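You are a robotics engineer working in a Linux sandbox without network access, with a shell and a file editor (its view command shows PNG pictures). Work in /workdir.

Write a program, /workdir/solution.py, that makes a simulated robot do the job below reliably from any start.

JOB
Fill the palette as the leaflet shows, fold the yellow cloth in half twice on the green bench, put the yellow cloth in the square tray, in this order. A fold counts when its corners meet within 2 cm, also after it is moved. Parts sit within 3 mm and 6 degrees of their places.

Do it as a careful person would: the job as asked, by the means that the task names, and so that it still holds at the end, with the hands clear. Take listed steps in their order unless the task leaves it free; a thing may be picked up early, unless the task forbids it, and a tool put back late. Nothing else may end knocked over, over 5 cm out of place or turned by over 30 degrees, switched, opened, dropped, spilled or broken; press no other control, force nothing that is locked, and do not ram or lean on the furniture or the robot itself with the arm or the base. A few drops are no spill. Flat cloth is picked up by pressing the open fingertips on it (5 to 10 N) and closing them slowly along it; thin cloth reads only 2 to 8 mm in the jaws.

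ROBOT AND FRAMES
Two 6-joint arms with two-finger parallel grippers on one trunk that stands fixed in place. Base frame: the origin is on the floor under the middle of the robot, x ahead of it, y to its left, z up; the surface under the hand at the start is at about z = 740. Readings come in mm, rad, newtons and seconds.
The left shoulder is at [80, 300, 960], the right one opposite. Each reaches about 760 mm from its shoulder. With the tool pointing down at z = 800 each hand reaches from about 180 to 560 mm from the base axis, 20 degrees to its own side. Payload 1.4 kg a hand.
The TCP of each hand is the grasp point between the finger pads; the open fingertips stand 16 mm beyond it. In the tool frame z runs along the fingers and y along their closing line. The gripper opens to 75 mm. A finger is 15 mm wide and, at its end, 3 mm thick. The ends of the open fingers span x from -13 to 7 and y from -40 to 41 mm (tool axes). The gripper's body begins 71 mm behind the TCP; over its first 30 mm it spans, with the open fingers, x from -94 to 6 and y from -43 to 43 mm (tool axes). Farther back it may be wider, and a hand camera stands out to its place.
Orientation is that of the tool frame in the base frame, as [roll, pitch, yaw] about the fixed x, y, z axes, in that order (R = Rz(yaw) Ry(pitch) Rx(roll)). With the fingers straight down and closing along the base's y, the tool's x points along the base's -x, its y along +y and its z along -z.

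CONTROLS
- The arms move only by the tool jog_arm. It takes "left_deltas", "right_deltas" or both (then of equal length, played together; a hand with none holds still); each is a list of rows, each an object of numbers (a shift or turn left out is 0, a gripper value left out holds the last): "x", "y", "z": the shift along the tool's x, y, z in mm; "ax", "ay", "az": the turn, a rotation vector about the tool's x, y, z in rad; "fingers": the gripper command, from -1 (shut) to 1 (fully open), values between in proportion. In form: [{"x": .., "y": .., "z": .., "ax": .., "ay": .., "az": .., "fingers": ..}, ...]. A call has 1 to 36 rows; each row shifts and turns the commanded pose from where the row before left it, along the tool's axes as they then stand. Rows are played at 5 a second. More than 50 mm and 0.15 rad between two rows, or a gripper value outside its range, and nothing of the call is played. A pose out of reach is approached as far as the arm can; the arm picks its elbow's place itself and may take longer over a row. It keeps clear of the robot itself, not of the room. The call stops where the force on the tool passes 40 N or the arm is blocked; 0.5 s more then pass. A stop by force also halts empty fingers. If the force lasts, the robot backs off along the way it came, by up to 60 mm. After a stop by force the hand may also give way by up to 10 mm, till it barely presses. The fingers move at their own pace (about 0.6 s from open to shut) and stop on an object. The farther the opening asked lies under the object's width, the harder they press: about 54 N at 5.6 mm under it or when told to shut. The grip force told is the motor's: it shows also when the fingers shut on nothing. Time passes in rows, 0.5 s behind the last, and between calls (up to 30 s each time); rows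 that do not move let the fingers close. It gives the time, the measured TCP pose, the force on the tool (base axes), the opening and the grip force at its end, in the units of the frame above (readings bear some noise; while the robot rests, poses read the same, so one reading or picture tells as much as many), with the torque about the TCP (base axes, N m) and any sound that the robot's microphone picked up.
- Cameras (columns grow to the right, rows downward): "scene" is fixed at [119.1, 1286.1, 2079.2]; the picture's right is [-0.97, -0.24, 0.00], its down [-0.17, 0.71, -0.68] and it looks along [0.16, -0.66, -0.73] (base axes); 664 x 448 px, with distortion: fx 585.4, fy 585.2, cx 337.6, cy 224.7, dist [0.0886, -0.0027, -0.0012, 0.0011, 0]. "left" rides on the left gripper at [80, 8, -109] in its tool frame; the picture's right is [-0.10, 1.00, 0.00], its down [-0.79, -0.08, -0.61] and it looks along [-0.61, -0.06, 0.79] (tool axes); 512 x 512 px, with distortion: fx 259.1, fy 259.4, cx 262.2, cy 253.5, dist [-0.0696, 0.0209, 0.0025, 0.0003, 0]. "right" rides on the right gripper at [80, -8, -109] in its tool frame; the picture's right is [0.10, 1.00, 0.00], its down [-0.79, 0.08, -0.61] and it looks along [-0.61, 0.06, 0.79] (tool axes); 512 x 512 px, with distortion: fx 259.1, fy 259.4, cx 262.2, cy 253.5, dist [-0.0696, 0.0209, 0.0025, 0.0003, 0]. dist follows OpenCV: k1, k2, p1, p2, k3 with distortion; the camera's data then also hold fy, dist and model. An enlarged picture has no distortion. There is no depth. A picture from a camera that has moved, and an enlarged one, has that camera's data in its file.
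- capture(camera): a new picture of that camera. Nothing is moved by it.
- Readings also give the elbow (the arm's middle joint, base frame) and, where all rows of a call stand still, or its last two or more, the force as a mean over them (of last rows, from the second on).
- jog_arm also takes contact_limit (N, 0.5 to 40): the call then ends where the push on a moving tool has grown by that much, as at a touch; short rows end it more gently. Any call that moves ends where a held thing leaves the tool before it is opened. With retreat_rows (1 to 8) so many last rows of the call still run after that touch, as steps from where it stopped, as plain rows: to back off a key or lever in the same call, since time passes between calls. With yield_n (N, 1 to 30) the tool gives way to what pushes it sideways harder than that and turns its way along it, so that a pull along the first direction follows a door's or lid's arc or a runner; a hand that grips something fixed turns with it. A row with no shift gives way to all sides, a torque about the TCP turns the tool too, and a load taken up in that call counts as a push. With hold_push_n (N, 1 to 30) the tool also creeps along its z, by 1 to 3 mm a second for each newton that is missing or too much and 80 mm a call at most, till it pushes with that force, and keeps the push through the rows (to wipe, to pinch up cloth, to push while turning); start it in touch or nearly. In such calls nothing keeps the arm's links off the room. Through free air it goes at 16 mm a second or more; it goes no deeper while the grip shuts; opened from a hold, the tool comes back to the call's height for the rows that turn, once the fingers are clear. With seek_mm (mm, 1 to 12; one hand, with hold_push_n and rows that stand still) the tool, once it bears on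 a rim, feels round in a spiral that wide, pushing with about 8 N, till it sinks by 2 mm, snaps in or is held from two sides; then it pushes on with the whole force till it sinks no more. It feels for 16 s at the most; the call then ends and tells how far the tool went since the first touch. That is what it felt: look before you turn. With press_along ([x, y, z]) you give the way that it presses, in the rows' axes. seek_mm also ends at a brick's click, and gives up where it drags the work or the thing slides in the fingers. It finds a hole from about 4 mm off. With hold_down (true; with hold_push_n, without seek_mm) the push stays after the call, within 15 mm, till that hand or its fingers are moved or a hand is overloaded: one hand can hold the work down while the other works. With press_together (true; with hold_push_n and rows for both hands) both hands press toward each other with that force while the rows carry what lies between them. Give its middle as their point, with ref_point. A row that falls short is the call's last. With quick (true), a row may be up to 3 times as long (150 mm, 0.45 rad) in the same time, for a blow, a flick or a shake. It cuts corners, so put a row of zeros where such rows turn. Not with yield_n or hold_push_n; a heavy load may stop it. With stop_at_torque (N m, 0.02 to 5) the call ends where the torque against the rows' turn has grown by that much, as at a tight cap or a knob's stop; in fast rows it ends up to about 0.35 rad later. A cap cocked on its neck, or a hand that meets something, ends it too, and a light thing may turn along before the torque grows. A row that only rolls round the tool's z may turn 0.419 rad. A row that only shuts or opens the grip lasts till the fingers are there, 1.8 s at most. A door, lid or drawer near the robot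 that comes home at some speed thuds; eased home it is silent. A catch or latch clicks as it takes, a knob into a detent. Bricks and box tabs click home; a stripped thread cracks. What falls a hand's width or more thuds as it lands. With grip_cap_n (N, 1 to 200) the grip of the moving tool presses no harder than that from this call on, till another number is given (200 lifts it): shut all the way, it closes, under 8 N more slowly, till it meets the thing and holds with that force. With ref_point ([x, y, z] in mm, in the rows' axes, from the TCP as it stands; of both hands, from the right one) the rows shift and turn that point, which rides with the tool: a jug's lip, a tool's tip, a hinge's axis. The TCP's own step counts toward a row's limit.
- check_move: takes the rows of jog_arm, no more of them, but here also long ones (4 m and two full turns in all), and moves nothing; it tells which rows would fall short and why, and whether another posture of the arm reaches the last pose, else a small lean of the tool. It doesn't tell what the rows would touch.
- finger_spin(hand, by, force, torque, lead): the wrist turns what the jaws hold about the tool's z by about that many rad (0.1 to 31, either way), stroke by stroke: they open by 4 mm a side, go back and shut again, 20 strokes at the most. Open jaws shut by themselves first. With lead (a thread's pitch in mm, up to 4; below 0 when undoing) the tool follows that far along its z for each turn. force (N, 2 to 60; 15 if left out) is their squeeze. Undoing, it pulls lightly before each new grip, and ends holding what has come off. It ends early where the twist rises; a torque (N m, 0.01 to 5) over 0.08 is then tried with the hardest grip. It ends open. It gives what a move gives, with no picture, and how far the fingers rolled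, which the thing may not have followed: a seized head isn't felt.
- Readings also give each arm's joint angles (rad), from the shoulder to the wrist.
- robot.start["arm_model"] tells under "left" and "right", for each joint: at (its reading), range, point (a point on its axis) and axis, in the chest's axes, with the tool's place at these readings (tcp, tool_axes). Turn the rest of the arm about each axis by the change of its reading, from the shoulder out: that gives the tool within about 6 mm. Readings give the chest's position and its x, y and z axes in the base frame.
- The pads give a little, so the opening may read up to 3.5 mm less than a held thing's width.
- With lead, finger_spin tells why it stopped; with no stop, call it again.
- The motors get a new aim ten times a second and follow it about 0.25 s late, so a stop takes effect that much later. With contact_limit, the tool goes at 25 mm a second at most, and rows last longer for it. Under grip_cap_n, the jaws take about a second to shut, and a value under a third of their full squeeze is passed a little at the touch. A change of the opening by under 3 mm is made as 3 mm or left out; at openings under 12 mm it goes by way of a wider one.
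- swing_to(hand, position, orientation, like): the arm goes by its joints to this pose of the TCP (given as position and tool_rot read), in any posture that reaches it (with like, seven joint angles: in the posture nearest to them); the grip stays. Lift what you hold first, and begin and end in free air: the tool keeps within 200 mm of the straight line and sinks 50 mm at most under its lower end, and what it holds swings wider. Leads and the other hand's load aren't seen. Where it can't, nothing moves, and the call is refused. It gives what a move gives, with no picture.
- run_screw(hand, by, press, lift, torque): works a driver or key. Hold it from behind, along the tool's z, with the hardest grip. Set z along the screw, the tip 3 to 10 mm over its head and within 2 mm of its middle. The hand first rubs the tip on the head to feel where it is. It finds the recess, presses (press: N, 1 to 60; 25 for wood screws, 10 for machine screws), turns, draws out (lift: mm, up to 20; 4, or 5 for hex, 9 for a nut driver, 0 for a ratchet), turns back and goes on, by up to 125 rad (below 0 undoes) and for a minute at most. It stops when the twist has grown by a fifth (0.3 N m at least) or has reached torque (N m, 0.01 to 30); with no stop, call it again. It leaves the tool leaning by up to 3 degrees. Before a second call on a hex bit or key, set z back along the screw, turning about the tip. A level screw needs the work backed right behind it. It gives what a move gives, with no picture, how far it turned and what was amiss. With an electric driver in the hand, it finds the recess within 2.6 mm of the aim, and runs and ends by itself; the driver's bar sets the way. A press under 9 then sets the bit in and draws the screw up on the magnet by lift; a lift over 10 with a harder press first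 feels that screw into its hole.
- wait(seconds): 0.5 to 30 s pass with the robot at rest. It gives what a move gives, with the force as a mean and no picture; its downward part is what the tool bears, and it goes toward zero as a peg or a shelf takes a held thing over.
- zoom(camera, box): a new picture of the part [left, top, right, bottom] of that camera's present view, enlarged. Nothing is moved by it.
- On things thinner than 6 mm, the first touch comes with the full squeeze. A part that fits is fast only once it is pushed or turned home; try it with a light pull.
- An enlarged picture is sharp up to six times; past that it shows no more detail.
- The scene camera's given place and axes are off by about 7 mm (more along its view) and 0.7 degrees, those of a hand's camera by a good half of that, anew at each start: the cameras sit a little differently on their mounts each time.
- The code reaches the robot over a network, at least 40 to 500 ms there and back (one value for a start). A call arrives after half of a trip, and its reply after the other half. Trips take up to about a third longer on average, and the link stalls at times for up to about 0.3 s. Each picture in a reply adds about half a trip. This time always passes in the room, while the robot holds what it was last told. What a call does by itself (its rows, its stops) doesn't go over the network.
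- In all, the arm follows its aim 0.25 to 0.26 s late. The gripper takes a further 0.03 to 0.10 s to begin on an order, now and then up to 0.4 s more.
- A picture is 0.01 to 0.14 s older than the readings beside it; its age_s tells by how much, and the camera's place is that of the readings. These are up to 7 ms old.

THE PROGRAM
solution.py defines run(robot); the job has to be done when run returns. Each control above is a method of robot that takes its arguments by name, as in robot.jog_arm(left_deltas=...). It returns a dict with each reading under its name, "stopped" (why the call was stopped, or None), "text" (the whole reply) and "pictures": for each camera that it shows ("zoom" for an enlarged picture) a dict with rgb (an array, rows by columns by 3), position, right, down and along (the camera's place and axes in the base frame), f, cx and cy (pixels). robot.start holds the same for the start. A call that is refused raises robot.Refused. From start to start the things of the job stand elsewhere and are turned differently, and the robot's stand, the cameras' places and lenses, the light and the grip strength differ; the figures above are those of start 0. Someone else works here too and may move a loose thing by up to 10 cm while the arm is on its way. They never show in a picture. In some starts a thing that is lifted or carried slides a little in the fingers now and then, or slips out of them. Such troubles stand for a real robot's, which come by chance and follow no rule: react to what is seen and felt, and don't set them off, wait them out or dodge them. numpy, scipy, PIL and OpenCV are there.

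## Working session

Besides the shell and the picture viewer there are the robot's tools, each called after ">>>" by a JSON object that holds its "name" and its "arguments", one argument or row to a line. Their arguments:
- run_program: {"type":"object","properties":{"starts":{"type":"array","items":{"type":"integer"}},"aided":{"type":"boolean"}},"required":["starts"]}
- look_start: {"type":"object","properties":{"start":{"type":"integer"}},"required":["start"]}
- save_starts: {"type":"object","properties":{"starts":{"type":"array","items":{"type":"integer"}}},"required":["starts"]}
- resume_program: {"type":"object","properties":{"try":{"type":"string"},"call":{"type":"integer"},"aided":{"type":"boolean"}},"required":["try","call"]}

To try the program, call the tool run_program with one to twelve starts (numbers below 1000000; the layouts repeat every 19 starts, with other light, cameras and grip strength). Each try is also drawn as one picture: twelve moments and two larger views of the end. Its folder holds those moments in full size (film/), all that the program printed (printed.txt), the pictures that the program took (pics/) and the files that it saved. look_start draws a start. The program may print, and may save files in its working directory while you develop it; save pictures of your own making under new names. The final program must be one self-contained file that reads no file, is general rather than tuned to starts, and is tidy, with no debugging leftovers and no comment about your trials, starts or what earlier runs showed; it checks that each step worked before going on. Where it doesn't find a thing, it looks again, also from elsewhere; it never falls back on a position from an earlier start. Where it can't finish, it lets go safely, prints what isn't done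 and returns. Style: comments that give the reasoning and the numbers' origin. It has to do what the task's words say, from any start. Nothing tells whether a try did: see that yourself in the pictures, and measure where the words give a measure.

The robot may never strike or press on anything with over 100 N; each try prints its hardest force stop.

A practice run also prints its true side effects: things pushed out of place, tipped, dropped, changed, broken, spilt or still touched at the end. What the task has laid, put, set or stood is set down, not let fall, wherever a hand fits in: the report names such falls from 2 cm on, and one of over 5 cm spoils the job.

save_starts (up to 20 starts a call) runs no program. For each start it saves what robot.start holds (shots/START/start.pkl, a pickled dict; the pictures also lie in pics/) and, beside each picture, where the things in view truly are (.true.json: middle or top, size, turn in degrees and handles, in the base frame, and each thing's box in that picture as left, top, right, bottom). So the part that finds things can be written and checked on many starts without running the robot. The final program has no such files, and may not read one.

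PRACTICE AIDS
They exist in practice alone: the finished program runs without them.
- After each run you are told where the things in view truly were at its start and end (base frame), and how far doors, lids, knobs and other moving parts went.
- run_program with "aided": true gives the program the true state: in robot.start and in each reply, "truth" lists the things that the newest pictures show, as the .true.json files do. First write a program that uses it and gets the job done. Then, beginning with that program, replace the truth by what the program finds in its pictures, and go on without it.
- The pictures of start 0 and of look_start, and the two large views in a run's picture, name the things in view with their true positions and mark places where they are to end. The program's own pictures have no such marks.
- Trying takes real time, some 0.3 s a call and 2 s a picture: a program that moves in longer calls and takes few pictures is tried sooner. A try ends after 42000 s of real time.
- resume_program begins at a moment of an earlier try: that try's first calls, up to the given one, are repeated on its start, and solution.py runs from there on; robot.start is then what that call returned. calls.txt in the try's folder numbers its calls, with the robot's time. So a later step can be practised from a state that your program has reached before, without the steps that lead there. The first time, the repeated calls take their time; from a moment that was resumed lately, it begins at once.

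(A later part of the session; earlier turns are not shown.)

```bash
cd /workdir
for s in 0 9 25 28 38 47; do echo "=== $s"; sed -n '/back/,$p' runs/036_start$s/notes.txt | grep -v -e '^     ' | cut -c1-230 | head -28; done
```

```text
=== 0
  back L1 [298, 176, 755] 2-1 [137, 3, 101] | L4 [288, -127, 741] 3-4 [139, 5, 109] d [170, 177] top 866.0 log 24
   sight left tip [289.  172.5 741.5] edges [array([280.9, 137.8, 741.5]), array([330.4, 182.7, 741.5])] true [298. 176. 755.] log 24
   sight right tip [ 286.6 -126.2  741.5] edges [array([283.2, -85.8, 741.5]), array([ 330.5, -125.3,  741.5])] true [ 288. -127.  741.] log 25
  near L1 [298, 176, 755] 2-1 [40, 1, 70] | L4 [288, -127, 741] 3-4 [47, 3, 74] d [81, 88] top 831.0 log 26
   sight left tip [296.2 176.6 741.5] edges [array([282.3, 141.1, 741.5]), array([338.6, 184. , 741.5])] true [298. 176. 755.] log 26
   sight right tip [ 287.6 -124.6  741.5] edges [array([285.2, -84.3, 741.5]), array([ 331.2, -124.6,  741.5])] true [ 288. -127.  741.] log 27
  over L1 [298, 176, 754] 2-1 [15, 2, 7] | L4 [285, -125, 741] 3-4 [25, 0, 9] d [17, 27] top 769.0 log 28
   tips [array([312.4, 160.8, 752.6]), array([ 315.9, -102.4,  749.4])] corners [array([282. , 183.6, 740. ]), array([ 285.5, -124.9,  740. ])] floor [743, 740]
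DROPPED L1 [293, 177, 754] 2-1 [2, 7, -4] | L4 [286, -126, 741] 3-4 [2, 5, 2] d [8, 6] top 760.0 log 30
  patting L1 [288, 178, 750] 2-1 [2, -2, 6] | L4 [286, -126, 741] 3-4 [2, 5, 2] d [7, 6] top 761.0 log 32
   tips [array([314.1, 129.4, 744.4]), array([316.3, -69.7, 741.4])] [array([ 0. , -0.2,  6.2]), array([-0.3, -0.1,  2.5])]
SEEN L1 [286, 179, 748] 2-1 [-9, -5, 3] | L4 [287, -126, 741] 3-4 [1, 5, 2] d [11, 5] top 762.0 log 38
  area 0.49 True [321.9 152.2 321.9 152.2] call 173 log 38 t 219.4
FOLD1 L1 [286, 179, 748] 2-1 [-9, -5, 3] | L4 [287, -126, 741] 3-4 [1, 5, 2] d [11, 5] top 762.0 log 38
  rim left corner [ 272.1 -123.6  740. ] [0.5 6.5 0. ] rim [ 304.  -126.3  740. ] log 38
    pressed slid [ 1.2 -1.3  5.6] tilt 2.3 w 39.5 F [-0.3  0.7  7.5] L1 [286, 179, 748] 2-1 [-9, -5, 3] | L4 [287, -126, 741] 3-4 [1, 5, 2] d [11, 5] top 762.0 log 39
    shut slid [ 1.6 -0.9  5.3] tilt 4.2 w 24.5 F [-1.   2.5  8.7] L1 [286, 177, 748] 2-1 [-15, -7, -3] | L4 [292, -127, 741] 3-4 [-2, 1, 0] d [17, 2] top 760.0 log 40
  call 186 jog_arm stopped in row 6 (left hand): the held thing left the tool; the commanded pose is now the measured one [('stopped in row 6 (left hand)', 'the held thing left the tool; the commanded pose is now the measured one'
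    shut slid [2.7 1.  9.7] tilt 6.9 w 12.9 F [ 0.8 -1.7 -0.4] L1 [285, 174, 748] 2-1 [-15, -8, -4] | L4 [294, -121, 752] 3-4 [-15, -4, -8] d [17, 17] top 762.0 log 41
    shut slid [ 4.2 -0.2  5.3] tilt 8.5 w 3.1 F [-1.2  1.2 10.2] L1 [287, 170, 752] 2-1 [-29, -13, -4] | L4 [292, -112, 747] 3-4 [-6, -17, -3] d [32, 18] top 762.0 log 42
  PLOUGH 40 slid [ 3.9 -0.4  5.3] w 3.1 lean 0.1 -0.03 [[-19, -17, -3], [-2, -8, 1], [5, 14, 6], [1, -9, 4]] held [[64, 265, 45], [22, -17, 12], [17, 0, 12], [35, 279, 46]]
  raised False w 3.1 L1 [287, 170, 752] 2-1 [-29, -13, -4] | L4 [292, -112, 747] 3-4 [-6, -17, -2] d [32, 18] top 762.0 log 43
  rim left corner [ 275.1 -136.5  740. ] [  3.  -12.9   0. ] rim [ 307.1 -136.8  740. ] log 44
    pressed slid [ 0.1 -0.6  6.1] tilt 2.2 w 43.8 F [-1.   2.3  7.2] L1 [287, 171, 753] 2-1 [-29, -14, -5] | L4 [290, -126, 751] 3-4 [-15, -7, -8] d [33, 18] top 761.0 log 45
    shut slid [ 1.  -2.8  5.8] tilt 3.8 w 24.8 F [-0.3  2.6  8.1] L1 [284, 165, 752] 2-1 [-29, -13, -3] | L4 [293, -133, 755] 3-4 [-15, -9, -7] d [32, 19] top 762.0 log 46
    shut slid [ 1.8 -2.7  5.4] tilt 6.9 w 12.6 F [-1.5  0.9  8.7] L1 [282, 160, 752] 2-1 [-30, -13, -3] | L4 [296, -126, 756] 3-4 [-8, -21, -3] d [33, 23] top 766.0 log 47
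    shut slid [ 1.9 -3.1  5.3] tilt 9.3 w 8.0 F [-0.5  1.2 10. ] L1 [281, 157, 751] 2-1 [-30, -15, -3] | L4 [296, -128, 756] 3-4 [-1, -24, -2] d [34, 24] top 767.0 log 48
  PLOUGH 44 slid [ 1.6 -3.7  5.3] w 8.0 lean 0.15 -0.03 [[-7, -15, 0], [20, -19, 13], [7, 0, 7], [-6, -14, -2]] held [[72, 261, 44], [11, -26, 0], [11, -2, 2], [43, 277, 49]]
=== 9
  back L1 [290, 173, 759] 2-1 [144, 16, 86] | L4 [284, -130, 741] 3-4 [140, 9, 108] d [168, 177] top 863.0 log 24
   sight left tip [277.2 168.4 741.5] edges [array([279.7, 128.9, 741.5]), array([318.5, 183.3, 741.5])] true [290. 173. 759.] log 24
   sight right tip [ 284.2 -130.4  741.5] edges [array([283.3, -92. , 741.5]), array([ 326.2, -127.8,  741.5])] true [ 284. -130.  741.] log 25
  near L1 [290, 173, 759] 2-1 [45, 13, 55] | L4 [283, -130, 741] 3-4 [47, 7, 75] d [72, 89] top 831.0 log 26
   sight left tip [288.4 172.5 741.5] edges [array([279.6, 133.7, 741.5]), array([329.1, 183.7, 741.5])] true [290. 173. 759.] log 26
   sight right tip [ 283.9 -129.3  741.5] edges [array([283.7, -91.2, 741.5]), array([ 326.7, -126.8,  741.5])] true [ 283. -130.  741.] log 27
  over L1 [285, 178, 752] 2-1 [23, 9, 3] | L4 [281, -129, 741] 3-4 [23, 5, 15] d [25, 28] top 771.0 log 28
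   tips [array([308.7, 160.1, 758. ]), array([ 313.8, -103. ,  756.1])] corners [array([279. , 183.1, 740. ]), array([ 284.1, -127.3,  740. ])] floor [744, 742]
DROPPED L1 [282, 180, 743] 2-1 [-3, 4, 2] | L4 [281, -129, 741] 3-4 [1, 1, 2] d [5, 2] top 760.0 log 30
  patting L1 [282, 180, 743] 2-1 [-2, 4, 3] | L4 [281, -129, 741] 3-4 [-7, 3, 2] d [5, 8] top 761.0 log 32
   tips [array([312.2, 127.5, 745. ]), array([312.4, -70.8, 743. ])] [array([-1.2,  0.5,  6.3]), array([-1.8, -0.6,  2.8])]
SEEN L1 [281, 180, 743] 2-1 [-2, 4, 2] | L4 [281, -130, 741] 3-4 [-7, 3, 0] d [5, 8] top 760.0 log 38
  area 0.49 True [322. 152. 322. 152.] call 174 log 38 t 234.0
FOLD1 L1 [281, 180, 743] 2-1 [-2, 4, 2] | L4 [281, -130, 741] 3-4 [-7, 3, 0] d [5, 8] top 760.0 log 38
  rim left corner [ 276.3 -140.6  740. ] [ 0.3 -6.6  0. ] rim [ 322.3 -136.8  740. ] log 38
    pressed slid [ 1.1 -3.3  7. ] tilt 2.6 w 39.4 F [-0.2  1.5  8.4] L1 [281, 180, 743] 2-1 [-2, 4, 2] | L4 [281, -130, 741] 3-4 [-7, 3, 0] d [5, 8] top 760.0 log 39
    shut slid [ 3.  -3.1  7.1] tilt 4.0 w 24.8 F [-1.2  1.8  8.8] L1 [283, 179, 743] 2-1 [-4, 2, 1] | L4 [278, -134, 741] 3-4 [-6, 3, 0] d [5, 7] top 760.0 log 40
    shut slid [ 4.4 -3.2  6.9] tilt 7.7 w 12.4 F [-1.1  1.5  8.6] L1 [284, 173, 743] 2-1 [-3, 2, 1] | L4 [286, -141, 744] 3-4 [-7, 2, -3] d [4, 8] top 759.0 log 41
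    shut slid [ 7.  -3.8  7.1] tilt 9.7 w 2.2 F [-0.3  1.1 10.8] L1 [285, 169, 743] 2-1 [-3, 2, 1] | L4 [298, -144, 744] 3-4 [-11, 1, -3] d [4, 11] top 762.0 log 42
  PLOUGH 40 slid [ 6.7 -3.7  7. ] w 2.2 lean 0.15 -0.75 [[3, -13, -1], [13, -16, 0], [17, -14, 3], [4, -11, 0]] held [[250, 183, 5], [29, -40, 9], [20, -33, 9], [246, 183, 7]]
  raised False w 2.2 L1 [285, 169, 743] 2-1 [-3, 2, 0] | L4 [290, -145, 741] 3-4 [-7, 3, 0] d [4, 8] top 760.0 log 43
  rim left corner [ 268.3 -152.6  740. ] [ -8. -12.   0.] rim [ 314.3 -148.3  740. ] log 44
    pressed slid [ 1.8 -1.2  8. ] tilt 2.4 w 44.0 F [ 0.5 -1.8  7.7] L1 [285, 169, 743] 2-1 [-3, 2, 0] | L4 [280, -143, 741] 3-4 [-5, 3, 0] d [4, 6] top 759.0 log 45
    shut slid [ 3.2 -2.4  7.5] tilt 4.0 w 25.1 F [-1.5  3.4  7. ] L1 [287, 166, 743] 2-1 [-4, 2, 0] | L4 [275, -149, 741] 3-4 [-5, 3, 0] d [4, 6] top 758.0 log 46
    shut slid [ 6.1 -3.   7.5] tilt 7.5 w 12.4 F [-1.4  2.   9.4] L1 [287, 162, 742] 2-1 [-4, 1, 0] | L4 [281, -152, 741] 3-4 [-11, 2, 0] d [4, 11] top 758.0 log 47
    shut slid [ 9.2 -4.   7.9] tilt 10.3 w 2.2 F [-2.3  1.5  9.8] L1 [287, 158, 742] 2-1 [-3, 1, 0] | L4 [295, -153, 741] 3-4 [-12, -1, 0] d [3, 12] top 763.0 log 48
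  PLOUGH 44 slid [ 8.9 -4.   7.8] w 2.2 lean 0.2 -0.75 [[2, -12, -1], [8, -14, 0], [15, -10, 0], [2, -11, -1]] held [[244, 185, -1], [28, -40, 8], [20, -31, 12], [241, 187, -1]]
  raised False w 2.2 L1 [287, 158, 742] 2-1 [-3, 1, 0] | L4 [295, -153, 741] 3-4 [-12, -1, 0] d [3, 12] top 764.0 log 49
=== 25
  back L1 [290, 160, 751] 2-1 [139, 17, 101] | L4 [293, -140, 741] 3-4 [140, 23, 122] d [173, 187] top 871.0 log 24
   sight left tip [288.2 164.4 741.5] edges [array([282. , 124.3, 741.5]), array([329.8, 173.4, 741.5])] true [290. 160. 751.] log 24
   sight right tip [ 295.6 -139.4  741.5] edges [array([ 292.9, -101.2,  741.5]), array([ 335.5, -139.9,  741.5])] true [ 293. -140.  741.] log 25
  near L1 [290, 160, 751] 2-1 [47, 6, 68] | L4 [293, -140, 741] 3-4 [57, 12, 85] d [83, 103] top 833.0 log 26
   sight left tip [291.4 165.7 741.5] edges [array([282.8, 124.1, 741.5]), array([331.1, 173.2, 741.5])] true [290. 160. 751.] log 26
   sight right tip [ 294.7 -138.4  741.5] edges [array([293.4, -99.3, 741.5]), array([ 334.4, -139.1,  741.5])] true [ 293. -140.  741.] log 27
  over L1 [290, 160, 751] 2-1 [20, 4, 4] | L4 [293, -140, 741] 3-4 [32, 8, 20] d [21, 39] top 768.0 log 28
   tips [array([312.5, 145.6, 753.9]), array([ 324.2, -112.2,  748.7])] corners [array([281.1, 171.4, 740. ]), array([ 294.8, -140.5,  740. ])] floor [744, 739]
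DROPPED L1 [289, 161, 750] 2-1 [7, 4, -6] | L4 [293, -140, 741] 3-4 [13, 4, 11] d [10, 17] top 765.0 log 30
  patting L1 [286, 163, 749] 2-1 [-1, -2, 0] | L4 [292, -141, 742] 3-4 [10, 4, 5] d [2, 12] top 758.0 log 32
   tips [array([316.8, 115. , 746.1]), array([322.6, -83.3, 740.1])] [array([-1.2,  0.3,  3.8]), array([-1.5, -0.3,  4.8])]
SEEN L1 [285, 164, 748] 2-1 [-4, -2, 1] | L4 [293, -141, 743] 3-4 [7, 2, 3] d [5, 8] top 759.0 log 38
  area 0.47 True [322.7 146.1 322.7 146.1] call 158 log 38 t 201.1
FOLD1 L1 [285, 164, 748] 2-1 [-4, -2, 1] | L4 [293, -141, 743] 3-4 [7, 2, 3] d [5, 8] top 759.0 log 38
  rim left corner [ 296.7 -141.4  740. ] [3.8 6.2 0. ] rim [ 342.8 -144.7  740. ] log 38
    pressed slid [ 0.2 -1.2 10. ] tilt 4.2 w 39.6 F [-0.5  0.7  7.9] L1 [285, 164, 748] 2-1 [-4, -2, 0] | L4 [293, -141, 742] 3-4 [10, 0, 4] d [4, 11] top 759.0 log 39
    shut slid [ 2.3 -5.5  9.8] tilt 5.6 w 23.7 F [-0.8  1.2  6.8] L1 [285, 153, 749] 2-1 [-9, -4, -1] | L4 [295, -152, 743] 3-4 [11, 0, 2] d [10, 11] top 760.0 log 40
  call 172 jog_arm stopped in row 6 (left hand): the held thing left the tool; the commanded pose is now the measured one [('stopped in row 6 (left hand)', 'the held thing left the tool; the commanded pose is now the measured one'
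    shut slid [ 3.4 -9.8 13.5] tilt 8.3 w 12.2 F [ 1.3 -0.8 -0.4] L1 [284, 149, 750] 2-1 [-11, -7, -5] | L4 [297, -153, 742] 3-4 [9, -1, 17] d [14, 19] top 761.0 log 41
  call 174 jog_arm None [('left hand out of reach, approached as far as the arm can', "row 1 (row 1: the arm can't take that pose from this posture; short by 0.0 mm and 0.017 rad)")]
    shut slid [  3.1 -11.8  12.8] tilt 8.3 w 12.2 F [-1.5  2.3  1.2] L1 [284, 149, 750] 2-1 [-11, -7, -5] | L4 [297, -155, 742] 3-4 [10, -1, 17] d [14, 20] top 761.0 log 42
  PLOUGH 40 slid [  3.1 -11.7  12.8] w 12.2 lean 0.35 0.02 [[-8, -20, -4], [7, -17, 13], [4, -14, -1], [-1, -15, 2]] held [[82, 281, 35], [33, -12, -5], [49, -13, 6], [71, 288, 36]]
  raised False w 2.2 L1 [286, 146, 751] 2-1 [-20, -10, -9] | L4 [294, -156, 742] 3-4 [18, 12, 40] d [24, 45] top 782.0 log 43
  rim left corner [ 297.1 -157.7  740. ] [  0.5 -16.3   0. ] rim [ 343.1 -155.9  740. ] log 44
    pressed slid [ 1.2 -0.9 10. ] tilt 3.8 w 44.0 F [-1.5  3.   7.7] L1 [286, 146, 750] 2-1 [-20, -10, -8] | L4 [292, -158, 742] 3-4 [13, -2, 3] d [24, 13] top 759.0 log 45
    shut slid [ 4.3 -5.   9.8] tilt 5.7 w 23.7 F [-3.1  3.6  8.1] L1 [285, 140, 750] 2-1 [-20, -9, -8] | L4 [305, -170, 746] 3-4 [3, 0, 5] d [23, 6] top 758.0 log 46
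  call 191 jog_arm None [('left hand out of reach, approached as far as the arm can', "row 4 (row 4: the arm can't take that pose from this posture; short by 0.0 mm and 0.0 rad)")]
    shut slid [ 5.5 -8.1 10.5] tilt 7.9 w 15.9 F [ 0.5 -1.   8. ] L1 [285, 140, 750] 2-1 [-20, -10, -8] | L4 [310, -170, 747] 3-4 [0, 1, 4] d [24, 4] top 758.0 log 47
=== 28
  back L1 [273, 177, 741] 2-1 [165, 12, 101] | L4 [275, -133, 741] 3-4 [152, 10, 106] d [194, 186] top 863.0 log 24
   sight left tip [273.4 176.  741.5] edges [array([272.3, 136.1, 741.5]), array([313.7, 180.3, 741.5])] true [273. 177. 741.] log 24
   sight right tip [ 275.6 -133.9  741.5] edges [array([274.6, -94.5, 741.5]), array([ 315.9, -133. ,  741.5])] true [ 275. -133.  741.] log 25
  near L1 [273, 177, 741] 2-1 [59, 5, 71] | L4 [274, -134, 741] 3-4 [51, 4, 73] d [92, 89] top 831.0 log 26
   sight left tip [273.7 175.9 741.5] edges [array([272.4, 136.6, 741.5]), array([313.9, 179.9, 741.5])] true [273. 177. 741.] log 26
   sight right tip [ 274.  -132.1  741.5] edges [array([274. , -89.8, 741.5]), array([ 316.4, -132.3,  741.5])] true [ 274. -134.  741.] log 27
  over L1 [273, 177, 741] 2-1 [30, 4, 14] | L4 [274, -133, 741] 3-4 [22, 2, 14] d [33, 26] top 773.0 log 28
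   tips [array([302.5, 155.1, 760. ]), array([ 303.9, -108.1,  756.7])] corners [array([272.1, 179.6, 740. ]), array([ 274.3, -132.6,  740. ])] floor [744, 742]
DROPPED L1 [273, 177, 741] 2-1 [-23, 0, 1] | L4 [273, -133, 741] 3-4 [-3, 1, 2] d [23, 4] top 758.0 log 30
  patting L1 [273, 177, 741] 2-1 [-23, 0, 0] | L4 [273, -133, 741] 3-4 [-3, 1, 4] d [23, 5] top 757.0 log 32
   tips [array([307.4, 123.5, 745.9]), array([309. , -76. , 742.5])] [array([ 1.5, -0.4,  5.7]), array([0.5, 0.2, 6.6])]
SEEN L1 [272, 177, 741] 2-1 [-23, 0, 0] | L4 [273, -133, 741] 3-4 [-3, 1, 2] d [23, 4] top 758.0 log 38
  area 0.55 True [323.7 169.8 323.7 169.8] call 168 log 38 t 241.3
FOLD1 L1 [272, 177, 741] 2-1 [-23, 0, 0] | L4 [273, -133, 741] 3-4 [-3, 1, 2] d [23, 4] top 758.0 log 38
  rim left corner [ 275.2 -143.3  740. ] [16.7 -1.3  0. ] rim [ 321.2 -141.   740. ] log 38
    pressed slid [ 0.9 -1.8  9. ] tilt 4.1 w 39.8 F [-1.2  0.6  6.7] L1 [272, 177, 741] 2-1 [-23, 0, 0] | L4 [273, -133, 741] 3-4 [-3, 1, 2] d [23, 4] top 758.0 log 39
    shut slid [-0.2 -4.7  8.4] tilt 5.5 w 25.3 F [-1.2  2.1  9.2] L1 [274, 174, 741] 2-1 [-24, -1, 0] | L4 [267, -138, 741] 3-4 [-2, 1, 2] d [24, 3] top 758.0 log 40
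    shut slid [ 0.4 -6.4  8.1] tilt 10.2 w 13.2 F [-0.1  0.7  9.3] L1 [276, 167, 741] 2-1 [-25, -1, 0] | L4 [269, -147, 741] 3-4 [-3, 2, 2] d [25, 4] top 758.0 log 41
    shut slid [ 2.3 -6.5  8.3] tilt 10.2 w 2.0 F [-2.9  1.6 10.2] L1 [276, 165, 741] 2-1 [-25, -2, 0] | L4 [282, -150, 741] 3-4 [-7, 2, 0] d [25, 7] top 758.0 log 42
  PLOUGH 40 slid [ 3.2 -5.9  8.3] w 2.0 lean 0.2 -0.72 [[2, -14, 0], [5, -16, -2], [9, -17, 0], [4, -12, 0]] held [[262, 170, -5], [36, -43, 7], [29, -40, 9], [246, 188, 1]]
  raised False w 2.0 L1 [276, 165, 741] 2-1 [-25, -2, 0] | L4 [275, -148, 741] 3-4 [-5, 2, 0] d [25, 5] top 757.0 log 43
  rim left corner [ 268.1 -159.1  740. ] [ -7.1 -15.8   0. ] rim [ 313.9 -153.6  740. ] log 44
    pressed slid [ 0.6 -0.3  9. ] tilt 3.7 w 43.8 F [-0.5  2.3  7.9] L1 [276, 165, 741] 2-1 [-25, -2, 0] | L4 [269, -146, 741] 3-4 [-5, 2, 2] d [25, 6] top 758.0 log 45
    shut slid [-1.8 -5.1  8.4] tilt 5.4 w 24.6 F [-1.   2.4  8.2] L1 [279, 159, 741] 2-1 [-26, -1, 0] | L4 [259, -153, 741] 3-4 [-7, -1, 1] d [26, 7] top 756.0 log 46
    shut slid [-2.4 -8.3  8.2] tilt 9.9 w 11.0 F [-1.6  0.2  8.1] L1 [280, 152, 741] 2-1 [-25, 0, 0] | L4 [260, -159, 741] 3-4 [-10, -1, 0] d [25, 10] top 756.0 log 47
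    shut slid [ 1.7 -7.2  8.5] tilt 10.8 w 2.2 F [-1.5  0.1 10.1] L1 [281, 148, 741] 2-1 [-26, 0, 0] | L4 [271, -165, 741] 3-4 [-13, -1, 0] d [26, 13] top 757.0 log 48
  PLOUGH 44 slid [ 2.4 -6.6  8.4] w 2.2 lean 0.2 -0.72 [[4, -15, 0], [-6, -22, -2], [2, -19, 0], [5, -17, 0]] held [[253, 174, -3], [39, -54, 3], [30, -45, 7], [234, 191, 4]]
  raised False w 2.2 L1 [281, 148, 741] 2-1 [-26, 0, 0] | L4 [271, -165, 741] 3-4 [-13, -1, 0] d [26, 13] top 757.0 log 49
=== 38
  back L1 [288, 175, 755] 2-1 [145, 4, 99] | L4 [284, -132, 741] 3-4 [142, 10, 109] d [176, 179] top 865.0 log 24
   sight left tip [277.7 169.5 741.5] edges [array([276.1, 135.1, 741.5]), array([320. , 179.6, 741.5])] true [288. 175. 755.] log 24
   sight right tip [ 285.8 -132.6  741.5] edges [array([281.2, -92.2, 741.5]), array([ 327.2, -130.5,  741.5])] true [ 284. -132.  741.] log 25
  near L1 [288, 175, 755] 2-1 [44, -1, 68] | L4 [284, -132, 741] 3-4 [48, 5, 76] d [81, 90] top 831.0 log 26
   sight left tip [286.7 172.5 741.5] edges [array([277.4, 137.6, 741.5]), array([331. , 180.9, 741.5])] true [288. 175. 755.] log 26
   sight right tip [ 285.4 -130.2  741.5] edges [array([282. , -89.9, 741.5]), array([ 329.3, -128.2,  741.5])] true [ 284. -132.  741.] log 27
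  over L1 [287, 175, 754] 2-1 [19, 0, 6] | L4 [281, -130, 741] 3-4 [25, 2, 10] d [20, 27] top 766.0 log 28
   tips [array([308.3, 155.9, 753.6]), array([ 312.9, -105.1,  751. ])] corners [array([276.7, 180. , 740. ]), array([ 282.7, -129. ,  740. ])] floor [744, 741]
DROPPED L1 [287, 174, 754] 2-1 [2, 4, -3] | L4 [282, -130, 741] 3-4 [-5, 7, 0] d [5, 9] top 771.0 log 30
  patting L1 [284, 174, 752] 2-1 [2, -3, 2] | L4 [281, -131, 741] 3-4 [0, 11, 1] d [4, 11] top 757.0 log 32
   tips [array([307.1, 122.7, 746.7]), array([310.8, -73. , 741.6])] [array([0.4, 1. , 6.6]), array([ 0.1, -0.6,  3.2])]
SEEN L1 [280, 177, 749] 2-1 [-10, -3, -3] | L4 [282, -131, 741] 3-4 [-1, 11, 2] d [11, 11] top 761.0 log 38
  area 0.48 True [320. 156. 320. 156.] call 180 log 38 t 225.6
FOLD1 L1 [280, 177, 749] 2-1 [-10, -3, -3] | L4 [282, -131, 741] 3-4 [-1, 11, 2] d [11, 11] top 761.0 log 38
  rim left corner [ 267.9 -120.9  740. ] [-0.1 13.1  0. ] rim [ 299.9 -131.2  740. ] log 38
    pressed slid [ 0.1 -0.4  7.3] tilt 2.3 w 39.6 F [-0.8  1.9  6.6] L1 [280, 177, 749] 2-1 [-10, -3, -3] | L4 [282, -131, 742] 3-4 [-1, 11, 1] d [11, 11] top 761.0 log 39
    shut slid [ 2.4 -2.7  7.1] tilt 3.3 w 23.2 F [-0.8  0.   9.8] L1 [282, 175, 751] 2-1 [-15, -3, -4] | L4 [284, -131, 741] 3-4 [1, 3, 3] d [16, 4] top 761.0 log 40
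  call 195 jog_arm stopped in row 6 (left hand): the held thing left the tool; the commanded pose is now the measured one [('stopped in row 6 (left hand)', 'the held thing left the tool; the commanded pose is now the measured one'
    shut slid [ 1.  -4.4 10. ] tilt 6.5 w 13.2 F [-2.2  4.7  1.1] L1 [281, 168, 752] 2-1 [-24, -9, -5] | L4 [285, -128, 741] 3-4 [0, -7, 3] d [26, 8] top 761.0 log 41
    shut slid [ 4.7 -9.5  7.8] tilt 8.1 w 1.8 F [0.9 0.4 8.7] L1 [279, 168, 751] 2-1 [-26, -10, -3] | L4 [290, -134, 740] 3-4 [-3, -6, 11] d [28, 13] top 760.0 log 42
  PLOUGH 40 slid [ 4.5 -9.3  8. ] w 1.8 lean 0.1 0.0 [[-17, -16, 2], [6, -20, 8], [8, -3, -1], [-1, -9, 2]] held [[56, 281, 49], [17, -12, 9], [16, -8, 21], [30, 291, 50]]
  raised False w 1.8 L1 [279, 168, 751] 2-1 [-26, -10, -3] | L4 [288, -130, 740] 3-4 [-3, -7, 11] d [28, 13] top 760.0 log 43
  rim left corner [ 272.8 -142.4  740. ] [  5.  -21.4   0. ] rim [ 304.8 -143.4  740. ] log 44
    pressed slid [0.4 0.3 8. ] tilt 2.4 w 43.6 F [-1.8  3.   7.4] L1 [279, 168, 751] 2-1 [-26, -10, -3] | L4 [286, -137, 741] 3-4 [0, -2, 2] d [28, 3] top 759.0 log 45
    shut slid [ 1.7 -1.8  7.4] tilt 3.1 w 24.4 F [-1.5  1.6  8.6] L1 [275, 162, 750] 2-1 [-26, -12, -2] | L4 [288, -142, 741] 3-4 [4, -2, 2] d [29, 5] top 758.0 log 46
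  call 216 jog_arm stopped in row 6 (left hand): the held thing left the tool; the commanded pose is now the measured one [('stopped in row 6 (left hand)', 'the held thing left the tool; the commanded pose is now the measured one'
    shut slid [ 4.  -7.  11.5] tilt 6.1 w 12.2 F [0.3 0.4 0.1] L1 [273, 156, 750] 2-1 [-29, -15, -2] | L4 [292, -142, 741] 3-4 [6, -5, 2] d [33, 8] top 762.0 log 47
    shut slid [10.4 -9.   8.6] tilt 8.1 w 1.8 F [-0.8 -1.1  9.9] L1 [273, 153, 749] 2-1 [-30, -13, -1] | L4 [284, -153, 741] 3-4 [20, 4, 10] d [33, 23] top 760.0 log 48
=== 47
  back L1 [295, 182, 741] 2-1 [139, -1, 110] | L4 [274, -128, 741] 3-4 [156, 6, 107] d [177, 189] top 864.0 log 24
   sight left tip [293.5 181.1 741.5] edges [array([285.9, 138.1, 741.5]), array([330.7, 181. , 741.5])] true [295. 182. 741.] log 24
   sight right tip [ 275.2 -126.8  741.5] edges [array([273.5, -86.9, 741.5]), array([ 315.7, -126.7,  741.5])] true [ 274. -128.  741.] log 25
  near L1 [295, 182, 741] 2-1 [47, -7, 79] | L4 [270, -129, 741] 3-4 [55, 3, 74] d [92, 92] top 831.0 log 26
   sight left tip [293.4 181.  741.5] edges [array([286.1, 138.1, 741.5]), array([331.6, 180.6, 741.5])] true [295. 182. 741.] log 26
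   sight right tip [ 270.7 -125.9  741.5] edges [array([270.6, -85.5, 741.5]), array([ 311.8, -127.9,  741.5])] true [ 270. -129.  741.] log 27
  over L1 [285, 184, 741] 2-1 [33, -9, 16] | L4 [270, -130, 741] 3-4 [22, 3, 9] d [38, 24] top 767.0 log 28
   tips [array([316.7, 156.7, 752.9]), array([ 299.9, -104.5,  751. ])] corners [array([287.9, 182.3, 740. ]), array([ 269. , -126.1,  740. ])] floor [743, 741]
DROPPED L1 [285, 183, 741] 2-1 [-11, -8, 0] | L4 [270, -129, 741] 3-4 [17, 4, 3] d [14, 18] top 758.0 log 30
  patting L1 [285, 183, 741] 2-1 [-11, -8, 0] | L4 [270, -129, 741] 3-4 [13, 5, 1] d [14, 14] top 758.0 log 32
   tips [array([322.1, 123.9, 744.3]), array([308.1, -74. , 742.4])] [array([ 0. , -0.5,  6. ]), array([1.2, 1.4, 4.2])]
SEEN L1 [285, 183, 741] 2-1 [-11, -8, 0] | L4 [270, -129, 741] 3-4 [11, 5, 3] d [14, 12] top 758.0 log 38
  area 0.51 True [316.2 160.7 316.2 160.7] call 164 log 38 t 262.9
FOLD1 L1 [285, 183, 741] 2-1 [-11, -8, 0] | L4 [270, -129, 741] 3-4 [11, 5, 3] d [14, 12] top 758.0 log 38
  rim left corner [ 269.6 -129.1  740. ] [0.2 1.4 0. ] rim [ 315.6 -130.9  740. ] log 38
    pressed slid [-1.  -1.   6.5] tilt 2.9 w 39.8 F [-0.6 -0.2  6.8] L1 [285, 183, 741] 2-1 [-11, -8, 0] | L4 [270, -129, 741] 3-4 [12, 5, 3] d [14, 13] top 758.0 log 39
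    shut slid [-0.5 -0.5  5.9] tilt 3.9 w 25.2 F [-1.6  2.9  7.7] L1 [285, 177, 741] 2-1 [-13, -9, 0] | L4 [275, -136, 745] 3-4 [8, 8, 8] d [16, 14] top 762.0 log 40
    shut slid [ 0.6 -0.8  5.9] tilt 7.0 w 10.9 F [-0.6  1.  10.2] L1 [284, 173, 741] 2-1 [-13, -9, 0] | L4 [283, -125, 756] 3-4 [-2, 5, 0] d [16, 5] top 760.0 log 41
    shut slid [ 1.1 -0.5  5.6] tilt 9.3 w 3.9 F [ 0.2 -0.6 10. ] L1 [283, 168, 741] 2-1 [-12, -8, 0] | L4 [292, -133, 752] 3-4 [-6, -4, 3] d [14, 8] top 760.0 log 42
  PLOUGH 40 slid [ 1.  -0.9  5.6] w 3.9 lean 0.15 -0.02 [[-3, -15, 0], [5, -13, 11], [22, -4, 11], [-2, -15, 0]] held [[63, 271, 55], [28, -18, -1], [23, -14, 3], [51, 280, 58]]
  raised True w 3.9 L1 [283, 168, 741] 2-1 [-12, -8, 0] | L4 [289, -130, 752] 3-4 [-5, -4, 2] d [14, 7] top 760.0 log 43
  lifted L1 [283, 168, 741] 2-1 [-12, -8, 0] | L4 [281, -96, 765] 3-4 [3, -3, 13] d [14, 14] top 778.0 log 44
  rim right corner [ 415.8 -138.3  740. ] [-14.4  -4.4   0. ] rim [ 393.7 -140.1  740. ] log 44
  PLOUGH 38 slid [-3.1 17.   2. ] w 2.6 lean 0.3 -0.02 [[4, 0, 0], [0, 0, 0], [0, 0, 0], [4, 0, 0]] held [[106, 260, 101], [113, 12, 18], [112, 12, 32], [95, 268, 99]]
  lifted L1 [287, 168, 741] 2-1 [-12, -8, 0] | L4 [281, -96, 765] 3-4 [3, -3, 13] d [14, 14] top 778.0 log 45
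   pred [274.  163.4 740.9]
  up L1 [286, 168, 741] 2-1 [-11, -8, 0] | L4 [279, -72, 796] 3-4 [3, -8, 19] d [14, 21] top 830.0 log 45
  close L1 [286, 168, 741] 2 [-12, -9, 0] 3 [1, -72, 78] 4 [-1, -62, 60] max 106 top 836.0 log 47
```

```bash
cd /workdir; cat exp/show.py; python3 exp/show.py 036 "[38,39,40,41,42,43]" 6 300 9,28,0,47,38; ls -t v | head -3
```

```text
import sys,glob,pickle
sys.path.insert(0,'/workdir/exp'); from sheet import sheet
# show.py RUNNO "ids" cols size [starts]
ims=[];tags=[]
for r in sorted(glob.glob(f'/workdir/runs/{int(sys.argv[1]):03d}_*')):
    if len(sys.argv)>5 and r.split('start')[-1] not in sys.argv[5].split(','): continue
    L=pickle.load(open(r+'/log.pkl','rb')); n=len(L)
    for i in eval(sys.argv[2]):
        if -n<=i<n: ims.append(L[i]['pic']['rgb'][:,:,::-1]); tags.append(f"s{r.split('start')[-1]} {i%n} {L[i]['cam'][0]} {L[i]['tag']}")
sheet(ims,int(sys.argv[3]),int(sys.argv[4]),tags=tags)
a.png
b.png
h1.png
```

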